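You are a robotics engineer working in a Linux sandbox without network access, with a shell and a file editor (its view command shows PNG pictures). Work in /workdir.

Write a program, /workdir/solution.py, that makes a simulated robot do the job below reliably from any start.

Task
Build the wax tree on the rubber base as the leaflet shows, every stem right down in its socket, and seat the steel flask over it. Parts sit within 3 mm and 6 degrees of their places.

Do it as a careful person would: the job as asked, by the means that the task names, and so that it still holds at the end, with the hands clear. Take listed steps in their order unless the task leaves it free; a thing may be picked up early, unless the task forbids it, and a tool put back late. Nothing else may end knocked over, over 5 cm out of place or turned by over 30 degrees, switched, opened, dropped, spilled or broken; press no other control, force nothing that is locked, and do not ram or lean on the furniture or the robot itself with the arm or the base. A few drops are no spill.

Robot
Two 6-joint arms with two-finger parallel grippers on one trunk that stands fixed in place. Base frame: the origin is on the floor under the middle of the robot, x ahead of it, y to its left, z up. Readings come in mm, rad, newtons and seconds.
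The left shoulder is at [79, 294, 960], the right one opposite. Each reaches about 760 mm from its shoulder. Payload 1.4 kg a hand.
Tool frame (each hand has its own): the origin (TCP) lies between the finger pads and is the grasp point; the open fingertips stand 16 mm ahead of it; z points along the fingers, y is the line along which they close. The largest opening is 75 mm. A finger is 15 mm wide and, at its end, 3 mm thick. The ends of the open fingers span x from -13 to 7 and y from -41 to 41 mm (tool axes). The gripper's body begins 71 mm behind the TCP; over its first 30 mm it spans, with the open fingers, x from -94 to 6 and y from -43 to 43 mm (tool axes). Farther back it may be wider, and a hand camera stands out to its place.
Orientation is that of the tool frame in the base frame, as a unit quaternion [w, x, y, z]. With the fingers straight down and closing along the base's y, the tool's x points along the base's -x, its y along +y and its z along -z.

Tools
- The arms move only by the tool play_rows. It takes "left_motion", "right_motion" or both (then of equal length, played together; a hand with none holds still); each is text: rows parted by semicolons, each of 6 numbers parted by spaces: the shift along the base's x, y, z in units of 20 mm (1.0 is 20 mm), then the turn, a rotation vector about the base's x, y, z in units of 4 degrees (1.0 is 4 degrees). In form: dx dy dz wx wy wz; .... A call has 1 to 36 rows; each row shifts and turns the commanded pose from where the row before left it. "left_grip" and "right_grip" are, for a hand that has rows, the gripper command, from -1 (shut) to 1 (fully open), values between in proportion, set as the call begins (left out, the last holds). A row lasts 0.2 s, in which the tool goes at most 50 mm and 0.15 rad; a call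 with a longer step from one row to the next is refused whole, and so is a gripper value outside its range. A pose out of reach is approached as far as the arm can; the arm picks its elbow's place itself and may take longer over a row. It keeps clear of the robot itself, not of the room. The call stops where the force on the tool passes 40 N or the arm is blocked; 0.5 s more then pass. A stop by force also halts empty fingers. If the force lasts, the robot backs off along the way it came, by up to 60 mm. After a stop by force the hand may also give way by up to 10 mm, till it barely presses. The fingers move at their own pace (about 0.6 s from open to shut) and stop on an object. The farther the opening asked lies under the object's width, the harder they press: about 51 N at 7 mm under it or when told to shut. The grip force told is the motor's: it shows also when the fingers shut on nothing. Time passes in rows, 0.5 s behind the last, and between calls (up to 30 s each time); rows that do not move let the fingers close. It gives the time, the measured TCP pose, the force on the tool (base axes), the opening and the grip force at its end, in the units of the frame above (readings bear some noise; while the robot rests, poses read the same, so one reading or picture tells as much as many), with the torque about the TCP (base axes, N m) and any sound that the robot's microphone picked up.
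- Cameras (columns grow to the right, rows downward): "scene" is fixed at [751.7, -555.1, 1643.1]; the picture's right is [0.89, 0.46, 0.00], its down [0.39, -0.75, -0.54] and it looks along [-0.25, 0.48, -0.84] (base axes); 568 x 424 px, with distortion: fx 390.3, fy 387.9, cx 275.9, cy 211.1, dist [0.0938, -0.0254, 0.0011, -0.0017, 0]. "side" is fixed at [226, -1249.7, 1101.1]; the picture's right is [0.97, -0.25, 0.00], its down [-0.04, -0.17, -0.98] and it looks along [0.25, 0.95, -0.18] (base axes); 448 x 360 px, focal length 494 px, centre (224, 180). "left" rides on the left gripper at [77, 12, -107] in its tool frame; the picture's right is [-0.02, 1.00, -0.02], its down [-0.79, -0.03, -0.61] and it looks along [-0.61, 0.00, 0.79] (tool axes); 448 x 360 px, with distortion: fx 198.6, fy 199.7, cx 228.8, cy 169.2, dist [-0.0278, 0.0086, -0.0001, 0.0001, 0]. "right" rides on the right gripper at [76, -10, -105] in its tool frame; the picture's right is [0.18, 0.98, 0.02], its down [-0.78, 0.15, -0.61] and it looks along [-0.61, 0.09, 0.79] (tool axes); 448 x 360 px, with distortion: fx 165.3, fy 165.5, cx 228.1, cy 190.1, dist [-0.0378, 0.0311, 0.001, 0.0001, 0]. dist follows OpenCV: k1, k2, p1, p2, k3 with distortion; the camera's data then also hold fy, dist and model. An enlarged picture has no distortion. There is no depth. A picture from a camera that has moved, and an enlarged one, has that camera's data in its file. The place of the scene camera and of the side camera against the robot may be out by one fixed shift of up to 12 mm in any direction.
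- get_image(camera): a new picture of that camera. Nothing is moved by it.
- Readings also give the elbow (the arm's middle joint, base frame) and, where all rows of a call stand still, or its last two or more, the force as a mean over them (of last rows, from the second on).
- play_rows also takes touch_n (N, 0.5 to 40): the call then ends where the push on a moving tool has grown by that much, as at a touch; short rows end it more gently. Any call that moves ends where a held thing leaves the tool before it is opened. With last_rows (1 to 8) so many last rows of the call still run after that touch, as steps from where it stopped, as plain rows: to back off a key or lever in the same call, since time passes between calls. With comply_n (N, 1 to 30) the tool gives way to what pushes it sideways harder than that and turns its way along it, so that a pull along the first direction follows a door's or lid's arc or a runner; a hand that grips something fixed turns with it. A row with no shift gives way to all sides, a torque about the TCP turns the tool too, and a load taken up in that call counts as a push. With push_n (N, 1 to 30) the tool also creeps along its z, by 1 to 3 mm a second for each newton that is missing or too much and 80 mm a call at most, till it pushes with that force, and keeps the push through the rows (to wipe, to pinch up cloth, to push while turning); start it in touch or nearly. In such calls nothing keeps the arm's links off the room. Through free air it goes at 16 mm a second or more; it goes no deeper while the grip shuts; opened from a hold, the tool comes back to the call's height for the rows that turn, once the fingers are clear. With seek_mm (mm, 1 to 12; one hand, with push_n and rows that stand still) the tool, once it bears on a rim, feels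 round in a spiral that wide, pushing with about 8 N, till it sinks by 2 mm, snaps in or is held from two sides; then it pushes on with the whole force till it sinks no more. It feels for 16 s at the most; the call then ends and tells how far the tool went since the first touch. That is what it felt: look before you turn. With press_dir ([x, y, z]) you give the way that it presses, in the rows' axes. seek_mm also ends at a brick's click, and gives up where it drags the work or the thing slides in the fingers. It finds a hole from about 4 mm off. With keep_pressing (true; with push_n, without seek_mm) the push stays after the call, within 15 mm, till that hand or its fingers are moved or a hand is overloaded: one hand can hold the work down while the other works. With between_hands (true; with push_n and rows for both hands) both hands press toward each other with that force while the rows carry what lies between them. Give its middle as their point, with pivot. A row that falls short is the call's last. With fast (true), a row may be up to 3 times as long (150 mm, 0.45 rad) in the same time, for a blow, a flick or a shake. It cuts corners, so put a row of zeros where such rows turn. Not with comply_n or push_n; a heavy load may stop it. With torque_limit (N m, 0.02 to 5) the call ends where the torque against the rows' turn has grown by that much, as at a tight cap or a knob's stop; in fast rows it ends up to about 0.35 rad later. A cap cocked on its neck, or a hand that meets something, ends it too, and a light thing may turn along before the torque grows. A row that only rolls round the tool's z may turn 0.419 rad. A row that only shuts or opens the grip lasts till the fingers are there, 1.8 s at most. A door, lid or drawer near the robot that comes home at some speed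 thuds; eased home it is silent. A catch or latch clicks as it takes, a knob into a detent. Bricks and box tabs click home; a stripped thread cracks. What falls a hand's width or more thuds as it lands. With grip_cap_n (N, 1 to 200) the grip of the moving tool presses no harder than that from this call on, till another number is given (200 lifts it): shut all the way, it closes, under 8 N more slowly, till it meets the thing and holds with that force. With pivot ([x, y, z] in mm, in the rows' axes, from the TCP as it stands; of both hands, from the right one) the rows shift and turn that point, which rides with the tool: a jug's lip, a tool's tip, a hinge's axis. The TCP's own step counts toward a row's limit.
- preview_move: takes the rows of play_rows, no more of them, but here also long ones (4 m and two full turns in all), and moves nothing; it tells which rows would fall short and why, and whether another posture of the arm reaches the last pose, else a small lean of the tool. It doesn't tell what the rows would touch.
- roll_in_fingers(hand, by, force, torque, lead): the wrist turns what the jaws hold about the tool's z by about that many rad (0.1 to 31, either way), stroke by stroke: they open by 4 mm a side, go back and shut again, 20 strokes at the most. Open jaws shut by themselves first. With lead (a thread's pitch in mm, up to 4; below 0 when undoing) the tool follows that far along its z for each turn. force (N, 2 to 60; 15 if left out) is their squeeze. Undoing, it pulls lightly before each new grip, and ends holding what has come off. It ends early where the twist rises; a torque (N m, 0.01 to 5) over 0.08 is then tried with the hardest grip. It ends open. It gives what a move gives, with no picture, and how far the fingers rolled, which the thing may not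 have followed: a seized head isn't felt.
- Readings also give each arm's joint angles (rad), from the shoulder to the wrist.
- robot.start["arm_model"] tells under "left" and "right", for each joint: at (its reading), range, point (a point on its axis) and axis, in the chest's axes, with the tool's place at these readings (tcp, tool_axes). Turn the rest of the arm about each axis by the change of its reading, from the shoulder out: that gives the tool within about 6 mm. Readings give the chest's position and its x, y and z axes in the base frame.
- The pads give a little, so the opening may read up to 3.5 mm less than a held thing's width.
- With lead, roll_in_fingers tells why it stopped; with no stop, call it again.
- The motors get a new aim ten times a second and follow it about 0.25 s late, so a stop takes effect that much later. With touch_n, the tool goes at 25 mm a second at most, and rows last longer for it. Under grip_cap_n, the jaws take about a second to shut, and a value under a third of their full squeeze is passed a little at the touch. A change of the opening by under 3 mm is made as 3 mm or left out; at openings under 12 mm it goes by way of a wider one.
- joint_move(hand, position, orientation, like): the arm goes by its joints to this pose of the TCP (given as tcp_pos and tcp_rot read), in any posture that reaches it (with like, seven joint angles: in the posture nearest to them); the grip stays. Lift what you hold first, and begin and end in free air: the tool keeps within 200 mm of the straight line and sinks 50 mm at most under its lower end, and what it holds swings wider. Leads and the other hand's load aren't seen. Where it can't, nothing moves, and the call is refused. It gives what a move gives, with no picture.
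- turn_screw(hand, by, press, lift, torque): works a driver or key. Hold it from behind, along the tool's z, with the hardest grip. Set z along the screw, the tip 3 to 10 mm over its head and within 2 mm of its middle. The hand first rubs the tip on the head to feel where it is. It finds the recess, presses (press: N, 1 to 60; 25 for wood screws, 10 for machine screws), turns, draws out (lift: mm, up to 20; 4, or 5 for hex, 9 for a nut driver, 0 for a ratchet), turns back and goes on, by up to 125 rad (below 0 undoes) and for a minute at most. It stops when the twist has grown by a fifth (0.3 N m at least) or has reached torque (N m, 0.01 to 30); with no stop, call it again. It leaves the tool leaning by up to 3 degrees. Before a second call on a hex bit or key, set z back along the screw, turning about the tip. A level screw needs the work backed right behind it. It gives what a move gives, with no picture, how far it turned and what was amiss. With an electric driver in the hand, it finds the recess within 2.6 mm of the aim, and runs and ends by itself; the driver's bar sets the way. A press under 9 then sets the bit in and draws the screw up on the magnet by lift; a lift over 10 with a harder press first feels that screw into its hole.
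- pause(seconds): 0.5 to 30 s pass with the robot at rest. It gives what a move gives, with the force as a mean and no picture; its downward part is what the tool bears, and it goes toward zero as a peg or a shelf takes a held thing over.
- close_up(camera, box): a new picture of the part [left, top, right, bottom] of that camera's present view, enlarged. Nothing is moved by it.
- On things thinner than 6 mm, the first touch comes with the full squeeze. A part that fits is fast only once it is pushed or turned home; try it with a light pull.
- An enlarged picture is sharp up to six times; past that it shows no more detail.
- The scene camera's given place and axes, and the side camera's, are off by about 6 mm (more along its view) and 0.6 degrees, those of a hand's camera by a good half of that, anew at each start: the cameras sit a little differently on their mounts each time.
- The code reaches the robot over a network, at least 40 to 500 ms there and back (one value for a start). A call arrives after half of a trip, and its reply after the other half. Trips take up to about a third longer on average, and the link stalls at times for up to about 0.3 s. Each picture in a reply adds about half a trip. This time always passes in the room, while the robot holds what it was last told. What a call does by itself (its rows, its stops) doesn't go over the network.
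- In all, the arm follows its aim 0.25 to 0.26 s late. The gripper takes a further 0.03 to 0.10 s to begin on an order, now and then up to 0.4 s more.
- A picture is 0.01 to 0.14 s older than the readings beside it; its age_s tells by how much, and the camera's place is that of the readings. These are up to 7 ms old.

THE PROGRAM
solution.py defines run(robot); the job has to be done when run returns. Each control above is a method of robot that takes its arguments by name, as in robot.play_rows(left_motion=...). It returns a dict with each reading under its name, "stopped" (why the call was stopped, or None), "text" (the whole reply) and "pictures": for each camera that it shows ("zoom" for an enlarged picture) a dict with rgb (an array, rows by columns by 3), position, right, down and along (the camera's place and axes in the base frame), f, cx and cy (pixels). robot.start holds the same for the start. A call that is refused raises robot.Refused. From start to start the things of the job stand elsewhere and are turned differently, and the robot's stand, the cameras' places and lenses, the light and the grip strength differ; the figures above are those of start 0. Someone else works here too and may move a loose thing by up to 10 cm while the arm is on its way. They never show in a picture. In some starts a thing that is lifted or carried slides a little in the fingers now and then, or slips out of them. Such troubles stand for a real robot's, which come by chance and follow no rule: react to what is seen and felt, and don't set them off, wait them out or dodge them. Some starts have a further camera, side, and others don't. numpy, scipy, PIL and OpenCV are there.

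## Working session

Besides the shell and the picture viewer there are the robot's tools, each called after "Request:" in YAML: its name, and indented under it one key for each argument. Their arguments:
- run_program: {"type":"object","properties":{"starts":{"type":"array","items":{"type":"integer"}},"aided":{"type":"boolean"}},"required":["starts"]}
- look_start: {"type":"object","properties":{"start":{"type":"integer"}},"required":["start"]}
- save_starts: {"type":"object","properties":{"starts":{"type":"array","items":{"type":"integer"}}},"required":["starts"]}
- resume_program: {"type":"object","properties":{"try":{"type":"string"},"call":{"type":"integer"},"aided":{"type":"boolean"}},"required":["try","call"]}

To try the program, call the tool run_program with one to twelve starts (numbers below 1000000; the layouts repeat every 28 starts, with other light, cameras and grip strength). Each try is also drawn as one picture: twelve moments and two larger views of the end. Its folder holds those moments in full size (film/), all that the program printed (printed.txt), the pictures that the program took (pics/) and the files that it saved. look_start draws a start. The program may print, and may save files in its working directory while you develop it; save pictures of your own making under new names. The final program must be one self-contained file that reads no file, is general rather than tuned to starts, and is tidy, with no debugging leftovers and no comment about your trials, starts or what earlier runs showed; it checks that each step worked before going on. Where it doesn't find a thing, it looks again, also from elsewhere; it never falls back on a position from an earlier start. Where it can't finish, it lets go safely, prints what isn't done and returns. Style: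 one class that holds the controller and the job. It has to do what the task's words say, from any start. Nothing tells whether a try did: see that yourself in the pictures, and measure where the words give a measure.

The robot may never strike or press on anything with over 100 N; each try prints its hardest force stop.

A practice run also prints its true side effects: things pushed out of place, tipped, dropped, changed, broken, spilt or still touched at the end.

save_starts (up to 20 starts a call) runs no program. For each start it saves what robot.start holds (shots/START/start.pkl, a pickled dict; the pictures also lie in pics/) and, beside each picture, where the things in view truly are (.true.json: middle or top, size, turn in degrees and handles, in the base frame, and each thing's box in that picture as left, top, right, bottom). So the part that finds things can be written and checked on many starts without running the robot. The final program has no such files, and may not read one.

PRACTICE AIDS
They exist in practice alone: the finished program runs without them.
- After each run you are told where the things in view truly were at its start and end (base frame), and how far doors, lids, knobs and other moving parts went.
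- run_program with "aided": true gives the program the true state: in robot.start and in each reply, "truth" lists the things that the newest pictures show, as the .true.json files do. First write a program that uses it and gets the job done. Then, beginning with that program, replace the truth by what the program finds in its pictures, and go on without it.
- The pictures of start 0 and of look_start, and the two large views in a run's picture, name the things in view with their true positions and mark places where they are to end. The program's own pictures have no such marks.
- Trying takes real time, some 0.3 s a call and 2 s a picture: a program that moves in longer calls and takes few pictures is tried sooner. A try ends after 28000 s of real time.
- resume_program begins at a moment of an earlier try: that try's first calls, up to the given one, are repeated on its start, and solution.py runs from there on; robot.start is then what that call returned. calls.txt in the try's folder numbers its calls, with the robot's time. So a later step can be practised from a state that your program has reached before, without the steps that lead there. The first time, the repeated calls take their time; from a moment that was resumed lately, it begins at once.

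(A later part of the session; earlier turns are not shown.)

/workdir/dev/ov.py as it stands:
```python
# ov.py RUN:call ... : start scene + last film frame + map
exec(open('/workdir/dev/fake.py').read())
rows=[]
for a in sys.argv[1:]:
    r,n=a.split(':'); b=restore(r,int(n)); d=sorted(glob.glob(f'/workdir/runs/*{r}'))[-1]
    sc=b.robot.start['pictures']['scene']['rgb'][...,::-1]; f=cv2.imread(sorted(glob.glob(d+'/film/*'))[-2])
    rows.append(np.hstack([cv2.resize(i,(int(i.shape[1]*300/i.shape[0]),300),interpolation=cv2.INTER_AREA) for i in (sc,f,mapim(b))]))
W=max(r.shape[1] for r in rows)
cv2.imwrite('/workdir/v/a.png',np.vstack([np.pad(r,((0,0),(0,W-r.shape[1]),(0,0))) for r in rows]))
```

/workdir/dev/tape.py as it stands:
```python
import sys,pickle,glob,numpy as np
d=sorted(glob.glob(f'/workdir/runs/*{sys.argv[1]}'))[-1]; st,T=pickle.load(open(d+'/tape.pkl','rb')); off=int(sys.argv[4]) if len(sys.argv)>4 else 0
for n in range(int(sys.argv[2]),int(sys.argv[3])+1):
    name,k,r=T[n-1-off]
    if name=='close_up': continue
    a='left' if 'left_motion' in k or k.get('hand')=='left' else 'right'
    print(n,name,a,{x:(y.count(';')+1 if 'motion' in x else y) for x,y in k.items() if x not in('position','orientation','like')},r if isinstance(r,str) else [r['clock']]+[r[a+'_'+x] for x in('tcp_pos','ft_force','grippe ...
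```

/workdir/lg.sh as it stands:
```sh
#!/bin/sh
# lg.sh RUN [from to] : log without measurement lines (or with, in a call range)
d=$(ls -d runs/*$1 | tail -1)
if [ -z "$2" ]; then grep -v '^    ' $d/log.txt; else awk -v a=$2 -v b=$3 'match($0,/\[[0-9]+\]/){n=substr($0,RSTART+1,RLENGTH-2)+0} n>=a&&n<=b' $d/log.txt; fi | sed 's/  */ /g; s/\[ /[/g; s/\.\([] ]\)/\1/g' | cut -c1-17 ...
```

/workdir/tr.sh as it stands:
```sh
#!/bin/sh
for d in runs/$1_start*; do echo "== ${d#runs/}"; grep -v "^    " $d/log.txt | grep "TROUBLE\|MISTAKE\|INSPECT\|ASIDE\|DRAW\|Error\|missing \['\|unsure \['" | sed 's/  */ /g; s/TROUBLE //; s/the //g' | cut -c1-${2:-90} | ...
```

Request:
run_program:
  starts: [59,60,61,62,63,64,65,66,67,68,69,70]

```text
start 59: the program ran to its end; ended at 2206 s after 1034 calls; force stops 0; side effects: none; picture: runs/038_start59/film.png
truly, at the start (base frame, mm): rubber sprue base middle [406.0, 30.0, 752.0], turned 48.0 degrees; square wax sprue middle [607.0, 24.0, 810.0], turned -162.0 degrees; wax sprue hub middle [449.0, -194.0, 758.0], turned 88.0 degrees; signet ring pattern middle [590.0, 439.0, 745.0], turned 106.0 degrees; signet ring pattern middle [552.0, 125.0, 745.0], turned 33.0 degrees; signet ring pattern middle [601.0, 159.0, 745.0], turned -17.0 degrees; signet ring pattern middle [529.0, 48.0, 745.0], turned 85.0 degrees; wax sprue hub middle [474.0, -98.0, 758.0], turned 91.0 degrees; wide band pattern middle [357.0, 384.0, 766.0], turned -77.0 degrees; wide band pattern middle [380.0, 347.0, 766.0], turned -68.0 degrees; wide band pattern middle [471.0, 299.0, 766.0], turned -23.0 degrees; wide band pattern middle [426.0, 272.0, 766.0], turned -130.0 degrees; wax sprue hub middle [365.0, -75.0, 758.0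], turned 19.0 degrees; solitaire pattern middle [402.0, 412.0, 766.0], turned -141.0 degrees; solitaire pattern middle [425.0, 374.0, 766.0], turned -5.0 degrees; solitaire pattern middle [448.0, 336.0, 766.0], turned -22.0 degrees
truly, at the end (base frame, mm): rubber sprue base middle [407.0, 31.0, 752.0], turned 47.0 degrees; square wax sprue middle [406.0, 31.0, 808.0], turned -133.0 degrees; wax sprue hub middle [406.0, 31.0, 848.0], turned 47.0 degrees; signet ring pattern middle [390.0, 47.0, 785.0], turned 137.0 degrees; signet ring pattern middle [391.0, 14.0, 785.0], turned 47.0 degrees; signet ring pattern middle [423.0, 15.0, 785.0], turned -43.0 degrees; signet ring pattern middle [422.0, 48.0, 785.0], turned -133.0 degrees; wax sprue hub middle [407.0, 31.0, 780.0], turned 137.0 degrees; wide band pattern middle [392.0, 15.0, 818.0], turned 47.0 degrees; wide band pattern middle [391.0, 46.0, 818.0], turned -43.0 degrees; wide band pattern middle [421.0, 47.0, 818.0], turned 47.0 degrees; wide band pattern middle [422.0, 16.0, 818.0], turned 137.0 degrees; wax sprue hub middle [406.0, 31.0, 814.0], turned 47.0 degrees; solitaire pattern middle [422.0, 47.0, 852.0], turned -133.0 degrees; solitaire pattern middle [391.0, 15.0, 852.0], turned -133.0 degrees; solitaire pattern middle [423.0, 15.0, 852.0], turned -43.0 degrees
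The tree is built and the flask is seated.
seated 17 calls 1034 time 3204 wait 2725

start 60: the program ran to its end; ended at 2970 s after 1856 calls; force stops 0; side effects: none; picture: runs/038_start60/film.png
truly, at the start (base frame, mm): rubber sprue base middle [499.0, -176.0, 754.0], turned -176.0 degrees; square wax sprue middle [541.0, -265.0, 811.0], turned -159.0 degrees; wax sprue hub middle [318.0, -143.0, 760.0], turned 62.0 degrees; signet ring pattern middle [296.0, 20.0, 746.0], turned 141.0 degrees; signet ring pattern middle [396.0, -202.0, 746.0], turned -14.0 degrees; signet ring pattern middle [611.0, 116.0, 746.0], turned -136.0 degrees; signet ring pattern middle [405.0, -138.0, 746.0], turned -94.0 degrees; wax sprue hub middle [454.0, -307.0, 760.0], turned 150.0 degrees; wide band pattern middle [504.0, -8.0, 768.0], turned -11.0 degrees; wide band pattern middle [477.0, 91.0, 768.0], turned -170.0 degrees; wide band pattern middle [516.0, 34.0, 768.0], turned -107.0 degrees; wide band pattern middle [539.0, 119.0, 768.0], turned 33.0 degrees; wax sprue hub middle [591.0, -20.0, 760.0], turned 179.0 degrees; solitaire pattern middle [454.0, 6.0, 768.0], turned 158.0 degrees; solitaire pattern middle [465.0, 48.0, 768.0], turned 136.0 degrees; solitaire pattern middle [527.0, 77.0, 768.0], turned -101.0 degrees
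truly, at the end (base frame, mm): rubber sprue base middle [335.0, -55.0, 754.0], turned 143.0 degrees; square wax sprue middle [335.0, -55.0, 809.0], turned -127.0 degrees; wax sprue hub middle [335.0, -55.0, 850.0], turned 53.0 degrees; signet ring pattern middle [353.0, -68.0, 787.0], turned -37.0 degrees; signet ring pattern middle [321.0, -73.0, 787.0], turned 53.0 degrees; signet ring pattern middle [317.0, -41.0, 787.0], turned 143.0 degrees; signet ring pattern middle [348.0, -37.0, 787.0], turned 53.0 degrees; wax sprue hub middle [335.0, -55.0, 782.0], turned 53.0 degrees; wide band pattern middle [352.0, -68.0, 819.0], turned -37.0 degrees; wide band pattern middle [348.0, -37.0, 819.0], turned -127.0 degrees; wide band pattern middle [317.0, -42.0, 819.0], turned 143.0 degrees; wide band pattern middle [322.0, -72.0, 819.0], turned -127.0 degrees; wax sprue hub middle [335.0, -55.0, 816.0], turned -127.0 degrees; solitaire pattern middle [353.0, -68.0, 854.0], turned 143.0 degrees; solitaire pattern middle [322.0, -73.0, 854.0], turned 53.0 degrees; solitaire pattern middle [317.0, -41.0, 854.0], turned 143.0 degrees
Not done (a flask was missing). Not in place: flask.
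KeyError: 'gave up'
seated 16 calls 1856 time 3890 wait 3110

start 61: the program ran to its end; ended at 2471 s after 1491 calls; force stops 0; side effects: none; picture: runs/038_start61/film.png
truly, at the start (base frame, mm): rubber sprue base middle [522.0, -225.0, 759.0], turned -161.0 degrees; square wax sprue middle [709.0, -118.0, 816.0], turned 57.0 degrees; wax sprue hub middle [677.0, 24.0, 765.0], turned 132.0 degrees; signet ring pattern middle [514.0, -142.0, 751.0], turned 109.0 degrees; signet ring pattern middle [651.0, 234.0, 751.0], turned 94.0 degrees; signet ring pattern middle [600.0, 201.0, 751.0], turned 153.0 degrees; signet ring pattern middle [433.0, 239.0, 751.0], turned 169.0 degrees; wax sprue hub middle [473.0, -368.0, 765.0], turned -3.0 degrees; wide band pattern middle [461.0, 128.0, 772.0], turned -99.0 degrees; wide band pattern middle [471.0, 85.0, 772.0], turned -98.0 degrees; wide band pattern middle [522.0, 98.0, 772.0], turned 133.0 degrees; wide band pattern middle [533.0, 56.0, 772.0], turned 20.0 degrees; wax sprue hub middle [595.0, -62.0, 765.0], turned 105.0 degrees; solitaire pattern middle [482.0, 43.0, 773.0], turned 94.0 degrees; solitaire pattern middle [511.0, 141.0, 773.0], turned -36.0 degrees; solitaire pattern middle [493.0, 0.0, 773.0], turned -104.0 degrees
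truly, at the end (base frame, mm): rubber sprue base middle [411.0, -88.0, 759.0], turned -127.0 degrees; square wax sprue middle [411.0, -88.0, 814.0], turned -37.0 degrees; wax sprue hub middle [411.0, -88.0, 821.0], turned 142.0 degrees; signet ring pattern middle [393.0, -74.0, 791.0], turned 142.0 degrees; signet ring pattern middle [429.0, -102.0, 791.0], turned -38.0 degrees; signet ring pattern middle [397.0, -106.0, 791.0], turned 52.0 degrees; signet ring pattern middle [425.0, -70.0, 791.0], turned 52.0 degrees; wax sprue hub middle [411.0, -88.0, 787.0], turned 52.0 degrees; wide band pattern middle [424.0, -71.0, 824.0], turned -128.0 degrees; wide band pattern middle [429.0, -101.0, 824.0], turned 142.0 degrees; wide band pattern middle [394.0, -74.0, 824.0], turned 142.0 degrees; wide band pattern middle [398.0, -105.0, 824.0], turned 52.0 degrees; wax sprue hub middle [411.0, -88.0, 854.0], turned 142.0 degrees; solitaire pattern middle [429.0, -102.0, 859.0], turned -38.0 degrees; solitaire pattern middle [394.0, -75.0, 859.0], turned -38.0 degrees; solitaire pattern middle [398.0, -105.0, 859.0], turned -128.0 degrees
The tree is built and the flask is seated.
seated 17 calls 1491 time 3598 wait 2946

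start 62: the program ran to its end; ended at 2153 s after 1271 calls; force stops 0; side effects: none; picture: runs/038_start62/film.png
truly, at the start (base frame, mm): rubber sprue base middle [499.0, 34.0, 746.0], turned -162.0 degrees; square wax sprue middle [460.0, -134.0, 803.0], turned -56.0 degrees; wax sprue hub middle [333.0, 69.0, 752.0], turned -119.0 degrees; signet ring pattern middle [616.0, 139.0, 738.0], turned 74.0 degrees; signet ring pattern middle [647.0, 217.0, 738.0], turned -80.0 degrees; signet ring pattern middle [661.0, 304.0, 738.0], turned 101.0 degrees; signet ring pattern middle [536.0, -65.0, 738.0], turned -92.0 degrees; wax sprue hub middle [443.0, -336.0, 752.0], turned 93.0 degrees; wide band pattern middle [483.0, 268.0, 759.0], turned -89.0 degrees; wide band pattern middle [432.0, 261.0, 759.0], turned -60.0 degrees; wide band pattern middle [489.0, 224.0, 759.0], turned 58.0 degrees; wide band pattern middle [443.0, 174.0, 759.0], turned 91.0 degrees; wax sprue hub middle [388.0, -35.0, 752.0], turned -127.0 degrees; solitaire pattern middle [477.0, 311.0, 760.0], turned 37.0 degrees; solitaire pattern middle [426.0, 304.0, 760.0], turned 81.0 degrees; solitaire pattern middle [437.0, 217.0, 760.0], turned -170.0 degrees
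truly, at the end (base frame, mm): rubber sprue base middle [432.0, 50.0, 746.0], turned 148.0 degrees; square wax sprue middle [432.0, 50.0, 801.0], turned -32.0 degrees; wax sprue hub middle [432.0, 50.0, 774.0], turned -122.0 degrees; signet ring pattern middle [420.0, 31.0, 778.0], turned 58.0 degrees; signet ring pattern middle [452.0, 38.0, 778.0], turned 149.0 degrees; signet ring pattern middle [413.0, 62.0, 778.0], turned 148.0 degrees; signet ring pattern middle [444.0, 70.0, 778.0], turned 58.0 degrees; wax sprue hub middle [433.0, 50.0, 841.0], turned 148.0 degrees; wide band pattern middle [414.0, 61.0, 811.0], turned -32.0 degrees; wide band pattern middle [451.0, 39.0, 811.0], turned -32.0 degrees; wide band pattern middle [444.0, 69.0, 811.0], turned 58.0 degrees; wide band pattern middle [421.0, 32.0, 811.0], turned 58.0 degrees; wax sprue hub middle [432.0, 50.0, 808.0], turned -122.0 degrees; solitaire pattern middle [421.0, 31.0, 846.0], turned -122.0 degrees; solitaire pattern middle [414.0, 61.0, 846.0], turned -32.0 degrees; solitaire pattern middle [444.0, 69.0, 846.0], turned -122.0 degrees
The tree is built and the flask is seated.
seated 17 calls 1271 time 3330 wait 2653

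start 63: the program ran to its end; ended at 2074 s after 1131 calls; force stops 0; side effects: none; picture: runs/038_start63/film.png
truly, at the start (base frame, mm): rubber sprue base middle [545.0, -57.0, 757.0], turned -71.0 degrees; square wax sprue middle [378.0, -163.0, 814.0], turned -179.0 degrees; wax sprue hub middle [265.0, 119.0, 763.0], turned -142.0 degrees; signet ring pattern middle [392.0, 182.0, 749.0], turned 153.0 degrees; signet ring pattern middle [407.0, 43.0, 749.0], turned -132.0 degrees; signet ring pattern middle [571.0, 166.0, 749.0], turned 2.0 degrees; signet ring pattern middle [235.0, -51.0, 749.0], turned 150.0 degrees; wax sprue hub middle [348.0, -67.0, 763.0], turned -19.0 degrees; wide band pattern middle [496.0, 299.0, 770.0], turned 55.0 degrees; wide band pattern middle [536.0, 163.0, 770.0], turned 180.0 degrees; wide band pattern middle [544.0, 251.0, 770.0], turned -93.0 degrees; wide band pattern middle [485.0, 168.0, 770.0], turned 101.0 degrees; wax sprue hub middle [386.0, -225.0, 763.0], turned 92.0 degrees; solitaire pattern middle [548.0, 295.0, 771.0], turned 36.0 degrees; solitaire pattern middle [488.0, 212.0, 771.0], turned 69.0 degrees; solitaire pattern middle [540.0, 207.0, 771.0], turned 38.0 degrees
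truly, at the end (base frame, mm): rubber sprue base middle [310.0, 29.0, 757.0], turned -135.0 degrees; square wax sprue middle [310.0, 30.0, 812.0], turned 135.0 degrees; wax sprue hub middle [310.0, 30.0, 785.0], turned -135.0 degrees; signet ring pattern middle [326.0, 14.0, 789.0], turned -45.0 degrees; signet ring pattern middle [326.0, 46.0, 789.0], turned -135.0 degrees; signet ring pattern middle [294.0, 46.0, 789.0], turned 135.0 degrees; wax sprue hub middle [311.0, 30.0, 852.0], turned 45.0 degrees; wide band pattern middle [326.0, 45.0, 822.0], turned 45.0 degrees; wide band pattern middle [295.0, 14.0, 822.0], turned 45.0 degrees; wide band pattern middle [295.0, 45.0, 822.0], turned 135.0 degrees; wide band pattern middle [326.0, 14.0, 822.0], turned 135.0 degrees; wax sprue hub middle [310.0, 30.0, 818.0], turned 135.0 degrees; solitaire pattern middle [326.0, 14.0, 856.0], turned -45.0 degrees; solitaire pattern middle [295.0, 45.0, 856.0], turned 135.0 degrees; solitaire pattern middle [295.0, 14.0, 856.0], turned -135.0 degrees; solitaire pattern middle [326.0, 45.0, 856.0], turned -135.0 degrees
The tree is built and the flask is seated.
seated 17 calls 1131 time 3201 wait 2539

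start 64: the program ran to its end; ended at 2328 s after 2942 calls; force stops 0; side effects: none; picture: runs/038_start64/film.png
truly, at the start (base frame, mm): rubber sprue base middle [391.0, -162.0, 761.0], turned -24.0 degrees; square wax sprue middle [432.0, -362.0, 818.0], turned 134.0 degrees; wax sprue hub middle [487.0, -442.0, 767.0], turned -97.0 degrees; signet ring pattern middle [339.0, -18.0, 753.0], turned 113.0 degrees; signet ring pattern middle [462.0, 227.0, 753.0], turned -98.0 degrees; signet ring pattern middle [305.0, 143.0, 753.0], turned 40.0 degrees; signet ring pattern middle [603.0, 168.0, 753.0], turned -82.0 degrees; wax sprue hub middle [277.0, -277.0, 767.0], turned -90.0 degrees; wide band pattern middle [505.0, 115.0, 775.0], turned -140.0 degrees; wide band pattern middle [543.0, -22.0, 775.0], turned 26.0 degrees; wide band pattern middle [496.0, 28.0, 775.0], turned 130.0 degrees; wide band pattern middle [552.0, 66.0, 775.0], turned 10.0 degrees; wax sprue hub middle [535.0, -138.0, 767.0], turned 45.0 degrees; solitaire pattern middle [557.0, 110.0, 775.0], turned -66.0 degrees; solitaire pattern middle [491.0, -16.0, 775.0], turned 74.0 degrees; solitaire pattern middle [548.0, 22.0, 775.0], turned 96.0 degrees
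truly, at the end (base frame, mm): rubber sprue base middle [350.0, 65.0, 761.0], turned -43.0 degrees; square wax sprue middle [432.0, -362.0, 818.0], turned 134.0 degrees; wax sprue hub middle [487.0, -442.0, 767.0], turned -97.0 degrees; signet ring pattern middle [339.0, -18.0, 753.0], turned 113.0 degrees; signet ring pattern middle [462.0, 227.0, 753.0], turned -98.0 degrees; signet ring pattern middle [305.0, 143.0, 753.0], turned 40.0 degrees; signet ring pattern middle [603.0, 168.0, 753.0], turned -82.0 degrees; wax sprue hub middle [277.0, -277.0, 767.0], turned -90.0 degrees; wide band pattern middle [505.0, 115.0, 775.0], turned -140.0 degrees; wide band pattern middle [543.0, -22.0, 775.0], turned 26.0 degrees; wide band pattern middle [496.0, 28.0, 775.0], turned 130.0 degrees; wide band pattern middle [552.0, 66.0, 775.0], turned 10.0 degrees; wax sprue hub middle [535.0, -138.0, 767.0], turned 45.0 degrees; solitaire pattern middle [557.0, 110.0, 775.0], turned -66.0 degrees; solitaire pattern middle [491.0, -16.0, 775.0], turned 74.0 degrees; solitaire pattern middle [548.0, 22.0, 775.0], turned 96.0 degrees
Not done (a sprue was missing). Not in place: flask, sprue, hub, hub, hub, signet ring, wide band, solitaire, signet ring, wide band, solitaire, signet ring, wide band, solitaire, signet ring, wide band, solitaire.
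KeyError: 'gave up'
seated 0 calls 2942 time 2691 wait 2278

start 65: the program ran to its end; ended at 2034 s after 1201 calls; force stops 0; side effects: none; picture: runs/038_start65/film.png
truly, at the start (base frame, mm): rubber sprue base middle [409.0, 69.0, 755.0], turned -163.0 degrees; square wax sprue middle [593.0, -131.0, 813.0], turned 135.0 degrees; wax sprue hub middle [310.0, 172.0, 761.0], turned 128.0 degrees; signet ring pattern middle [613.0, 28.0, 748.0], turned -115.0 degrees; signet ring pattern middle [324.0, -104.0, 748.0], turned 20.0 degrees; signet ring pattern middle [403.0, 380.0, 748.0], turned 60.0 degrees; signet ring pattern middle [609.0, 102.0, 748.0], turned -91.0 degrees; wax sprue hub middle [528.0, -37.0, 761.0], turned 103.0 degrees; wide band pattern middle [479.0, 218.0, 769.0], turned -10.0 degrees; wide band pattern middle [485.0, 262.0, 769.0], turned -130.0 degrees; wide band pattern middle [428.0, 225.0, 769.0], turned -84.0 degrees; wide band pattern middle [422.0, 181.0, 769.0], turned -11.0 degrees; wax sprue hub middle [359.0, -176.0, 761.0], turned 102.0 degrees; solitaire pattern middle [433.0, 268.0, 769.0], turned 109.0 degrees; solitaire pattern middle [490.0, 306.0, 769.0], turned 53.0 degrees; solitaire pattern middle [438.0, 312.0, 769.0], turned -34.0 degrees
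truly, at the end (base frame, mm): rubber sprue base middle [384.0, 8.0, 755.0], turned -134.0 degrees; square wax sprue middle [384.0, 8.0, 811.0], turned 136.0 degrees; wax sprue hub middle [384.0, 7.0, 851.0], turned 136.0 degrees; signet ring pattern middle [400.0, -8.0, 788.0], turned -45.0 degrees; signet ring pattern middle [368.0, -8.0, 788.0], turned 45.0 degrees; signet ring pattern middle [368.0, 24.0, 788.0], turned 135.0 degrees; signet ring pattern middle [400.0, 24.0, 788.0], turned -135.0 degrees; wax sprue hub middle [384.0, 8.0, 783.0], turned 135.0 degrees; wide band pattern middle [399.0, 23.0, 821.0], turned 45.0 degrees; wide band pattern middle [368.0, 23.0, 821.0], turned 135.0 degrees; wide band pattern middle [400.0, -7.0, 821.0], turned -45.0 degrees; wide band pattern middle [369.0, -8.0, 821.0], turned -134.0 degrees; solitaire pattern middle [400.0, -8.0, 855.0], turned 136.0 degrees; solitaire pattern middle [368.0, -9.0, 855.0], turned -134.0 degrees; solitaire pattern middle [399.0, 23.0, 855.0], turned 46.0 degrees; solitaire pattern middle [368.0, 23.0, 855.0], turned -44.0 degrees
The tree is built and the flask is seated.
seated 17 calls 1201 time 3187 wait 2535

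start 66: the program ran to its end; ended at 2408 s after 1280 calls; force stops 0; side effects: none; picture: runs/038_start66/film.png
truly, at the start (base frame, mm): rubber sprue base middle [414.0, 42.0, 760.0], turned 84.0 degrees; square wax sprue middle [563.0, -114.0, 817.0], turned -132.0 degrees; wax sprue hub middle [689.0, 25.0, 766.0], turned -104.0 degrees; signet ring pattern middle [634.0, -32.0, 753.0], turned -143.0 degrees; signet ring pattern middle [410.0, 212.0, 753.0], turned -81.0 degrees; signet ring pattern middle [386.0, -84.0, 753.0], turned -171.0 degrees; signet ring pattern middle [562.0, 11.0, 753.0], turned -163.0 degrees; wax sprue hub middle [386.0, -321.0, 766.0], turned -96.0 degrees; wide band pattern middle [544.0, 298.0, 774.0], turned -47.0 degrees; wide band pattern middle [534.0, 255.0, 774.0], turned -140.0 degrees; wide band pattern middle [584.0, 243.0, 774.0], turned 57.0 degrees; wide band pattern middle [513.0, 170.0, 774.0], turned 83.0 degrees; wax sprue hub middle [356.0, -196.0, 766.0], turned -130.0 degrees; solitaire pattern middle [523.0, 213.0, 774.0], turned -101.0 degrees; solitaire pattern middle [595.0, 286.0, 774.0], turned 141.0 degrees; solitaire pattern middle [574.0, 200.0, 774.0], turned 9.0 degrees
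truly, at the end (base frame, mm): rubber sprue base middle [369.0, 6.0, 760.0], turned 43.0 degrees; square wax sprue middle [369.0, 6.0, 815.0], turned -47.0 degrees; wax sprue hub middle [369.0, 6.0, 856.0], turned -137.0 degrees; signet ring pattern middle [386.0, 22.0, 793.0], turned 43.0 degrees; signet ring pattern middle [385.0, -10.0, 793.0], turned -47.0 degrees; signet ring pattern middle [353.0, -9.0, 793.0], turned 43.0 degrees; signet ring pattern middle [354.0, 23.0, 793.0], turned 133.0 degrees; wax sprue hub middle [369.0, 6.0, 822.0], turned 43.0 degrees; wide band pattern middle [354.0, 22.0, 826.0], turned -47.0 degrees; wide band pattern middle [353.0, -8.0, 826.0], turned 43.0 degrees; wide band pattern middle [384.0, -10.0, 826.0], turned -47.0 degrees; wide band pattern middle [385.0, 21.0, 826.0], turned -137.0 degrees; wax sprue hub middle [369.0, 6.0, 788.0], turned -137.0 degrees; solitaire pattern middle [354.0, 23.0, 860.0], turned -47.0 degrees; solitaire pattern middle [384.0, -10.0, 860.0], turned 133.0 degrees; solitaire pattern middle [385.0, 22.0, 860.0], turned 43.0 degrees
The tree is built and the flask is seated.
seated 17 calls 1280 time 3489 wait 2887

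start 67: the program ran to its end; ended at 2051 s after 1276 calls; force stops 0; side effects: none; picture: runs/038_start67/film.png
truly, at the start (base frame, mm): rubber sprue base middle [417.0, -4.0, 742.0], turned -138.0 degrees; square wax sprue middle [423.0, -222.0, 800.0], turned -15.0 degrees; wax sprue hub middle [517.0, -162.0, 748.0], turned -82.0 degrees; signet ring pattern middle [543.0, -64.0, 735.0], turned 128.0 degrees; signet ring pattern middle [387.0, 318.0, 735.0], turned 125.0 degrees; signet ring pattern middle [247.0, 201.0, 735.0], turned 110.0 degrees; signet ring pattern middle [610.0, -139.0, 735.0], turned 33.0 degrees; wax sprue hub middle [449.0, -162.0, 748.0], turned 105.0 degrees; wide band pattern middle [425.0, 255.0, 756.0], turned 171.0 degrees; wide band pattern middle [454.0, 172.0, 756.0], turned -86.0 degrees; wide band pattern middle [404.0, 155.0, 756.0], turned -57.0 degrees; wide band pattern middle [418.0, 113.0, 756.0], turned 178.0 degrees; wax sprue hub middle [293.0, -260.0, 748.0], turned 30.0 degrees; solitaire pattern middle [376.0, 238.0, 756.0], turned 142.0 degrees; solitaire pattern middle [439.0, 213.0, 756.0], turned -132.0 degrees; solitaire pattern middle [390.0, 197.0, 756.0], turned 5.0 degrees
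truly, at the end (base frame, mm): rubber sprue base middle [419.0, -4.0, 742.0], turned -138.0 degrees; square wax sprue middle [419.0, -4.0, 798.0], turned -48.0 degrees; wax sprue hub middle [419.0, -4.0, 770.0], turned -48.0 degrees; signet ring pattern middle [403.0, 13.0, 775.0], turned 132.0 degrees; signet ring pattern middle [435.0, 12.0, 775.0], turned 42.0 degrees; signet ring pattern middle [434.0, -20.0, 775.0], turned -48.0 degrees; signet ring pattern middle [402.0, -19.0, 775.0], turned 42.0 degrees; wax sprue hub middle [418.0, -3.0, 838.0], turned 132.0 degrees; wide band pattern middle [435.0, 11.0, 808.0], turned -138.0 degrees; wide band pattern middle [403.0, -18.0, 808.0], turned -138.0 degrees; wide band pattern middle [404.0, 13.0, 808.0], turned -48.0 degrees; wide band pattern middle [433.0, -20.0, 808.0], turned 132.0 degrees; wax sprue hub middle [419.0, -4.0, 804.0], turned 42.0 degrees; solitaire pattern middle [403.0, 13.0, 842.0], turned 132.0 degrees; solitaire pattern middle [433.0, -20.0, 842.0], turned -48.0 degrees; solitaire pattern middle [435.0, 11.0, 842.0], turned 42.0 degrees
The tree is built and the flask is seated.
seated 17 calls 1276 time 2935 wait 2435

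start 68: the program ran to its end; ended at 2217 s after 1255 calls; force stops 0; side effects: none; picture: runs/038_start68/film.png
truly, at the start (base frame, mm): rubber sprue base middle [374.0, -17.0, 754.0], turned 35.0 degrees; square wax sprue middle [514.0, -94.0, 811.0], turned 160.0 degrees; wax sprue hub middle [423.0, -197.0, 760.0], turned 125.0 degrees; signet ring pattern middle [642.0, -81.0, 746.0], turned -70.0 degrees; signet ring pattern middle [498.0, 2.0, 746.0], turned 79.0 degrees; signet ring pattern middle [344.0, 87.0, 762.0], turned -79.0 degrees; signet ring pattern middle [668.0, 227.0, 746.0], turned 153.0 degrees; wax sprue hub middle [381.0, -319.0, 760.0], turned -87.0 degrees; wide band pattern middle [470.0, 249.0, 767.0], turned -155.0 degrees; wide band pattern middle [449.0, 210.0, 767.0], turned 28.0 degrees; wide band pattern middle [516.0, 223.0, 767.0], turned -87.0 degrees; wide band pattern middle [473.0, 147.0, 767.0], turned -35.0 degrees; wax sprue hub middle [285.0, -150.0, 760.0], turned -29.0 degrees; solitaire pattern middle [427.0, 172.0, 768.0], turned -96.0 degrees; solitaire pattern middle [494.0, 185.0, 768.0], turned -153.0 degrees; solitaire pattern middle [406.0, 133.0, 768.0], turned 105.0 degrees
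truly, at the end (base frame, mm): rubber sprue base middle [376.0, -18.0, 754.0], turned 34.0 degrees; square wax sprue middle [376.0, -18.0, 809.0], turned -146.0 degrees; wax sprue hub middle [376.0, -18.0, 782.0], turned 124.0 degrees; signet ring pattern middle [364.0, 1.0, 786.0], turned 124.0 degrees; signet ring pattern middle [357.0, -30.0, 786.0], turned 34.0 degrees; signet ring pattern middle [389.0, -36.0, 786.0], turned 124.0 degrees; signet ring pattern middle [395.0, -5.0, 786.0], turned 34.0 degrees; wax sprue hub middle [376.0, -18.0, 815.0], turned 124.0 degrees; wide band pattern middle [358.0, -30.0, 819.0], turned 34.0 degrees; wide band pattern middle [394.0, -5.0, 819.0], turned 34.0 degrees; wide band pattern middle [389.0, -36.0, 819.0], turned -56.0 degrees; wide band pattern middle [364.0, 0.0, 819.0], turned -56.0 degrees; wax sprue hub middle [377.0, -18.0, 849.0], turned -56.0 degrees; solitaire pattern middle [365.0, 1.0, 853.0], turned -56.0 degrees; solitaire pattern middle [395.0, -5.0, 853.0], turned -146.0 degrees; solitaire pattern middle [389.0, -36.0, 853.0], turned -56.0 degrees
The tree is built and the flask is seated.
seated 17 calls 1255 time 3486 wait 2794

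start 69: the program ran to its end; ended at 3498 s after 1801 calls; force stops 0; side effects: none; picture: runs/038_start69/film.png
truly, at the start (base frame, mm): rubber sprue base middle [335.0, -91.0, 750.0], turned -17.0 degrees; square wax sprue middle [504.0, -250.0, 807.0], turned 169.0 degrees; wax sprue hub middle [319.0, -245.0, 756.0], turned -127.0 degrees; signet ring pattern middle [324.0, 232.0, 742.0], turned -134.0 degrees; signet ring pattern middle [337.0, 38.0, 742.0], turned -139.0 degrees; signet ring pattern middle [492.0, -97.0, 742.0], turned -31.0 degrees; signet ring pattern middle [329.0, 105.0, 742.0], turned -48.0 degrees; wax sprue hub middle [476.0, -176.0, 756.0], turned 88.0 degrees; wide band pattern middle [542.0, 92.0, 763.0], turned 59.0 degrees; wide band pattern middle [485.0, 131.0, 763.0], turned 176.0 degrees; wide band pattern middle [490.0, 87.0, 763.0], turned -87.0 degrees; wide band pattern middle [546.0, 49.0, 763.0], turned 140.0 degrees; wax sprue hub middle [243.0, -239.0, 756.0], turned -107.0 degrees; solitaire pattern middle [495.0, 43.0, 764.0], turned 145.0 degrees; solitaire pattern middle [537.0, 136.0, 764.0], turned 16.0 degrees; solitaire pattern middle [481.0, 174.0, 764.0], turned 135.0 degrees
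truly, at the end (base frame, mm): rubber sprue base middle [392.0, -40.0, 750.0], turned 42.0 degrees; square wax sprue middle [392.0, -40.0, 805.0], turned -138.0 degrees; wax sprue hub middle [392.0, -40.0, 846.0], turned -48.0 degrees; signet ring pattern middle [376.0, -56.0, 783.0], turned 42.0 degrees; signet ring pattern middle [409.0, -25.0, 783.0], turned -138.0 degrees; signet ring pattern middle [377.0, -23.0, 783.0], turned 132.0 degrees; signet ring pattern middle [408.0, -57.0, 783.0], turned -48.0 degrees; wax sprue hub middle [392.0, -40.0, 778.0], turned 132.0 degrees; wide band pattern middle [376.0, -55.0, 815.0], turned -138.0 degrees; wide band pattern middle [378.0, -24.0, 815.0], turned 132.0 degrees; wide band pattern middle [408.0, -26.0, 815.0], turned 42.0 degrees; wide band pattern middle [407.0, -56.0, 815.0], turned 132.0 degrees; wax sprue hub middle [392.0, -40.0, 812.0], turned -48.0 degrees; solitaire pattern middle [407.0, -56.0, 850.0], turned 132.0 degrees; solitaire pattern middle [377.0, -23.0, 850.0], turned -47.0 degrees; solitaire pattern middle [409.0, -25.0, 850.0], turned -138.0 degrees
The tree is built and the flask is seated.
seated 17 calls 1801 time 5289 wait 4572

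start 70: the program ran to its end; ended at 1999 s after 1418 calls; force stops 0; side effects: none; picture: runs/038_start70/film.png
truly, at the start (base frame, mm): rubber sprue base middle [418.0, 10.0, 749.0], turned -54.0 degrees; square wax sprue middle [561.0, -162.0, 806.0], turned 125.0 degrees; wax sprue hub middle [261.0, -162.0, 755.0], turned -144.0 degrees; signet ring pattern middle [259.0, 140.0, 741.0], turned 47.0 degrees; signet ring pattern middle [584.0, 129.0, 741.0], turned 165.0 degrees; signet ring pattern middle [255.0, 71.0, 741.0], turned 24.0 degrees; signet ring pattern middle [564.0, 345.0, 741.0], turned 70.0 degrees; wax sprue hub middle [507.0, -110.0, 755.0], turned 178.0 degrees; wide band pattern middle [502.0, 252.0, 762.0], turned -84.0 degrees; wide band pattern middle [503.0, 208.0, 762.0], turned 168.0 degrees; wide band pattern middle [503.0, 164.0, 762.0], turned -157.0 degrees; wide band pattern middle [451.0, 163.0, 762.0], turned -31.0 degrees; wax sprue hub middle [437.0, -154.0, 755.0], turned -101.0 degrees; solitaire pattern middle [501.0, 296.0, 763.0], turned 36.0 degrees; solitaire pattern middle [449.0, 295.0, 763.0], turned 76.0 degrees; solitaire pattern middle [450.0, 251.0, 763.0], turned -70.0 degrees
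truly, at the end (base frame, mm): rubber sprue base middle [345.0, -15.0, 749.0], turned -47.0 degrees; square wax sprue middle [346.0, -16.0, 804.0], turned -136.0 degrees; wax sprue hub middle [345.0, -16.0, 777.0], turned -47.0 degrees; signet ring pattern middle [330.0, 1.0, 781.0], turned 133.0 degrees; signet ring pattern middle [362.0, 0.0, 781.0], turned -137.0 degrees; signet ring pattern middle [329.0, -32.0, 781.0], turned -137.0 degrees; signet ring pattern middle [361.0, -32.0, 781.0], turned -47.0 degrees; wax sprue hub middle [346.0, -16.0, 811.0], turned -136.0 degrees; wide band pattern middle [330.0, -31.0, 814.0], turned -136.0 degrees; wide band pattern middle [361.0, 0.0, 814.0], turned -135.0 degrees; wide band pattern middle [330.0, 0.0, 814.0], turned 134.0 degrees; wide band pattern middle [361.0, -31.0, 814.0], turned -46.0 degrees; wax sprue hub middle [471.0, -3.0, 751.0], turned -19.0 degrees; solitaire pattern middle [499.0, 297.0, 763.0], turned 36.0 degrees; solitaire pattern middle [447.0, 297.0, 763.0], turned 76.0 degrees; solitaire pattern middle [448.0, 253.0, 763.0], turned -71.0 degrees
Not done (no headway). Not in place: flask, hub, solitaire, solitaire, solitaire, solitaire.
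seated 11 calls 1418 time 2707 wait 2226
```

```bash
cd /workdir; cp -r src src_038; export OMP_NUM_THREADS=1 OPENBLAS_NUM_THREADS=1; ./tr.sh 038 70 | cut -c1-600; python3 dev/ov.py 038_start60:$(ls runs/038_start60/ck | sort -n | sed -n 2p | tr -dc 0-9) 038_start64:$(ls runs/038_start64/ck | sort -n | sed -n 2p | tr -dc 0-9)
```

```text
== 038_start59
[720] wide band sits badly;
== 038_start60
[1078] right arm was stopped: stopped in row 21 (right hand): held thi;[1168] a flask was missing;[1216] a flask was missing;[1265] a flask was missing;[1309] a flask was missing;[1355] a flask was missing;[1403] a flask was missing;[1444] a flask was missing;[1491] a flask was missing;[1538] a flask was missing;[1581] a flask was missing;[1622] a flask was missing;[1671] a flask was missing;[1714] a flask was missing;[1756] a flask was missing;[1804] a flask was missing;[1850] a flask was missing;KeyError: 'gave up';
== 038_start61
MISTAKE sprue [ 713. -122. 821.] False;MISTAKE sprue [ 312. -268. 822.] False;[276] right arm does not reach that far;ASIDE sprue inf;[282] no place to put sprue;ASIDE sprue 1.7951169074538953;[300] a sprue was missing;[311] sprue is not where it was;[376] right hand does not get round sprue;[624] right hand did not get hold of signet ring;[1193] left hand does not get round solitaire;ASIDE solitaire 1.0226404320683358;[1237] left hand does not get round solitaire;[1296] a solitaire was missing;[1429] flask sits badly;
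== 038_start62
[595] right hand does not get round signet ring;[1190] base is not where it was;[1212] base is not to be seen;
== 038_start63
missing [] unsure ['signet ring'];INSPECT signet ring;[462] no hand could take signet ring;
== 038_start64
MISTAKE hub [ 469. -446. 771.] False;missing ['sprue', 'hub'] unsure ['flask'];MISTAKE hub [ 472. -450. 767.] False;[381] a sprue was missing;MISTAKE hub [ 471. -451. 767.] False;[542] a sprue was missing;[707] a sprue was missing;[869] a sprue was missing;[1027] a sprue was missing;[1185] a sprue was missing;[1340] a sprue was missing;[1498] a sprue was missing;[1658] a sprue was missing;[1821] a sprue was missing;[1982] a sprue was missing;[2140] a sprue was missing;[2305] a sprue was missing;[2461] a sprue was missing;[2618] a sprue was missing;[2781] a sprue was missing;[2936] a sprue was 
== 038_start65
[254] right arm was stopped: stopped in row 25 (right hand): held thin;
== 038_start66
missing [] unsure ['flask'];[620] hub is not where it was;
== 038_start67
missing [] unsure ['flask'];[359] right hand did not get hold of signet ring;INSPECT signet ring;[576] no hand could take signet ring;INSPECT signet ring;[585] no hand could take signet ring;[1105] solitaire is not where it was;[1115] solitaire lies otherwise than it seemed;INSPECT flask;[1212] no hand could take flask;
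== 038_start68
MISTAKE hub [ 424. -187. 754.] False;[380] left arm does not reach that far;[442] left hand does not get round signet ring;[541] signet ring lies otherwise than it seemed;[606] left hand does not get round signet ring;
== 038_start69
[180] hub is not where it was;[648] hub does not go in;[648] right arm does not reach that far;[1703] solitaire lies otherwise than it seemed;
== 038_start70
[216] hub is not where it was;[918] left arm was stopped: stopped in row 8 (left hand): held thing l;INSPECT wide band;[1044] no hand could take wide band;[1050] a wide band was missing;ASIDE hub 1.2742853132012892;[1126] a hub was missing;ASIDE hub 1.430859012145266;[1159] a hub was missing;ASIDE hub 1.3172830943746923;[1189] a hub was missing;ASIDE hub 1.468617301107877;[1222] a hub was missing;ASIDE hub 1.351835703430385;[1252] a hub was missing;ASIDE hub 1.2303632725358762;[1277] a hub was missing;ASIDE hub 1.7223844898725518;[1319] a hub was missing;ASIDE hub 1.3601016288819499;[1350] a h
```

View /workdir/v/a.png

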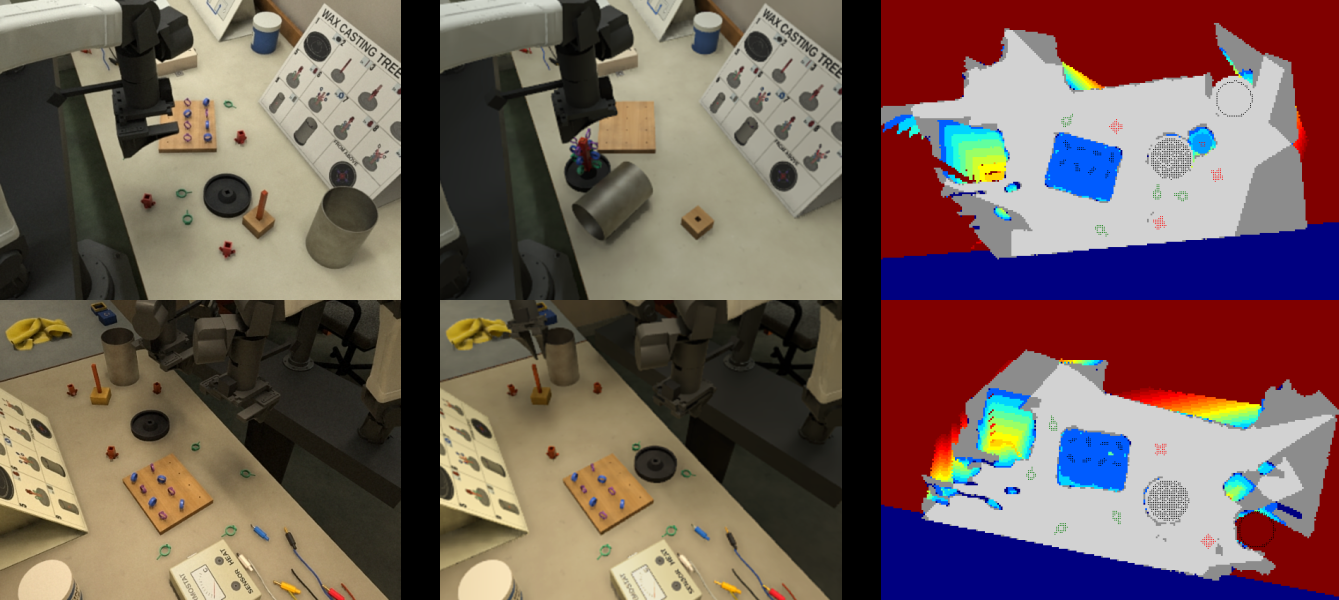

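```bash
cd /workdir; ./lg.sh 038_start60 1055 1082 | grep -v "^ \[" | cut -c1-150; python3 dev/tape.py 038_start60 1068 1079; grep '!!' runs/038_start{60,65,70}/log.txt | cut -c1-250; for s in 65:254 70:918; do ./lg.sh 038_start${s%:*} $((${s#*:}-25)) ${s#*:} | grep "PICK\|PASS\|INSERT\|closed\|in hand"; done; ./lg.sh 038_start64 0 200 | grep "identify.*sprue\|identify.*hub" | cut -c1-70 | head -40
```

```text
 tree solitaire 2.0 0.0 [-0.1 0.1 0.3 0.4 5.6 -0.3]
 tree solitaire 2.0 0.0 [0.5 -0.3 0.3 -1.1 -5.4 0.1]
 tree solitaire 2.0 0.0 [-0.1 0.1 0.3 -0.1 5.3 -0.5]
 tree solitaire 2.0 0.0 [0.2 0.1 0.5 -0.1 5 -0.2]
 ck [1062]
costs [4] [4]
PICK flask [669 -348 815] right 2 [-0.6 0 -0.8 89 -49 112.2] pitch 50
 dock [1067] 0 [5.2 1.7 -34.7] [-1 0 0] F [3 -0 1]
 dock [1070] 0.0 [-1.2 -0.9 -2.3] [-0 -0 0] F [-4 0 -0]
 closed 3.8 50.1
 in hand [-2.3 -0.6 -2.3 -0.6 1.7 -0.7]
 ck [1075]
 direct 1.4 passing inf relay inf
INSERT flask right [0 0 1]
[1077] !! ["right joints allow a turn about the tool's z of: [2.793, -1.396]", 'heard: thud', 'stopped in row 21 (right hand): the held thing left the
TROUBLE [1078] the right arm was stopped: stopped in row 21 (right hand): the held thing left the tool; the commanded pose is now the measured one
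 ck [1078]
SEARCH flask
 bearings left 1 1
1068 play_rows right {'right_motion': 15} [1988.8, [651.5, -308.0, 886.3], [-3.7, 0.5, -0.2], 21.5, 0.1]
1071 play_rows right {'right_motion': 5, 'right_grip': -1.0, 'grip_cap_n': 200} [1991.6, [652.8, -308.3, 886.8], [-2.6, -0.2, 0.5], 3.8, 50.1]
1072 play_rows right {'right_motion': 12} [1994.8, [632.3, -306.1, 902.3], [-3.6, 0.5, -5.4], 3.5, 50.7]
1073 play_rows right {'right_motion': 4} [1996.3, [641.5, -306.0, 907.2], [-1.5, 0.4, -6.2], 3.5, 50.0]
1076 play_rows left {'left_motion': 30} [2004.6, [248.0, 4.3, 838.1], [-0.6, 0.0, 1.2], 18.2, 0.1]
1077 play_rows right {'right_motion': 30} [2009.8, [414.9, -68.8, 1087.5], [0.9, 1.0, 1.1], 0.0, 34.5]
1078 joint_move right {'hand': 'right'} [2010.7, [415.2, -69.1, 1087.4], [0.4, 0.5, -0.1], 0.0, 33.9]
runs/038_start60/log.txt:[1077] !! ["right joints allow a turn about the tool's z of: [2.793, -1.396]", 'heard: thud', 'stopped in row 21 (right hand): the held thing left the tool; the commanded pose is now the measured one']
runs/038_start65/log.txt:[253] !! ["right joints allow a turn about the tool's z of: [0.349, -3.665]", 'heard: thud', 'stopped in row 25 (right hand): the held thing left the tool; the commanded pose is now the measured one']
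runs/038_start70/log.txt:[917] !! ["left joints allow a turn about the tool's z of: [1.745, -2.269]", 'stopped in row 8 (left hand): the held thing left the tool; the commanded pose is now the measured one']
PICK signet ring [322 -106 745] right 3.0 [1 -0 -0.2 25.6 -0 11.3] pitch 86
 closed 1.8 21.2
 in hand [-0.1 -0.2 -2 0.2 0.1 0.5]
PASS 11.5 54 [516 47 883] 10.8 [-0.2 -0 -1 5 -0 14 ]
PICK wide band [448 159 761] left 7.9 [-0.2 0 -1 5 0 14 ] pitch 80
 closed 7.8 40.5
 in hand [1.6 0.2 1.9 -0.4 -0.5 -0.1]
INSERT wide band left [-0.41 -0.39 0.82]
 [17] identify scene hub [274 -265 781] 0.9 True
 [19] identify scene hub [469 -432 780] 0.94 True
 [20] identify scene hub [483 -438 779] 0.92 False
 [21] identify scene hub [515 -155 778] 0.93 True
 [31] identify scene sprue [411 468 839] 0.19 False
 [32] identify scene sprue [429 457 839] 0.42 False
 [53] identify left sprue [344 413 840] 0.09 False
 [54] identify left sprue [358 387 840] 0.07 False
 [75] identify right hub [454 -434 771] 0.47 False
 [76] identify right hub [481 -463 771] 0.51 False
 [98] identify scene hub [472 -429 771] 0.95 False
 [99] identify scene hub [618 -348 771] 0.21 False
 [100] identify scene hub [738 -242 771] 0.11 False
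 [105] identify scene hub [462 -466 771] 0.96 False
 [108] identify scene hub [381 469 771] 0.16 False
 [109] identify scene hub [401 457 771] 0.43 False
 [110] identify scene sprue [416 468 833] None False
 [111] identify scene sprue [435 457 833] 0.21 False
 [137] identify right hub [653 -318 770] 0.27 False
 [144] identify right sprue [784 471 832] None False
 [160] identify left hub [659 -385 770] 0.3 False
 [162] identify left hub [399 452 770] 0.11 False
 [163] identify left sprue [385 396 832] 0.23 False
 [173] identify right hub [397 426 769] 0.17 False
 [178] identify right hub [191 158 769] 0.29 False
```

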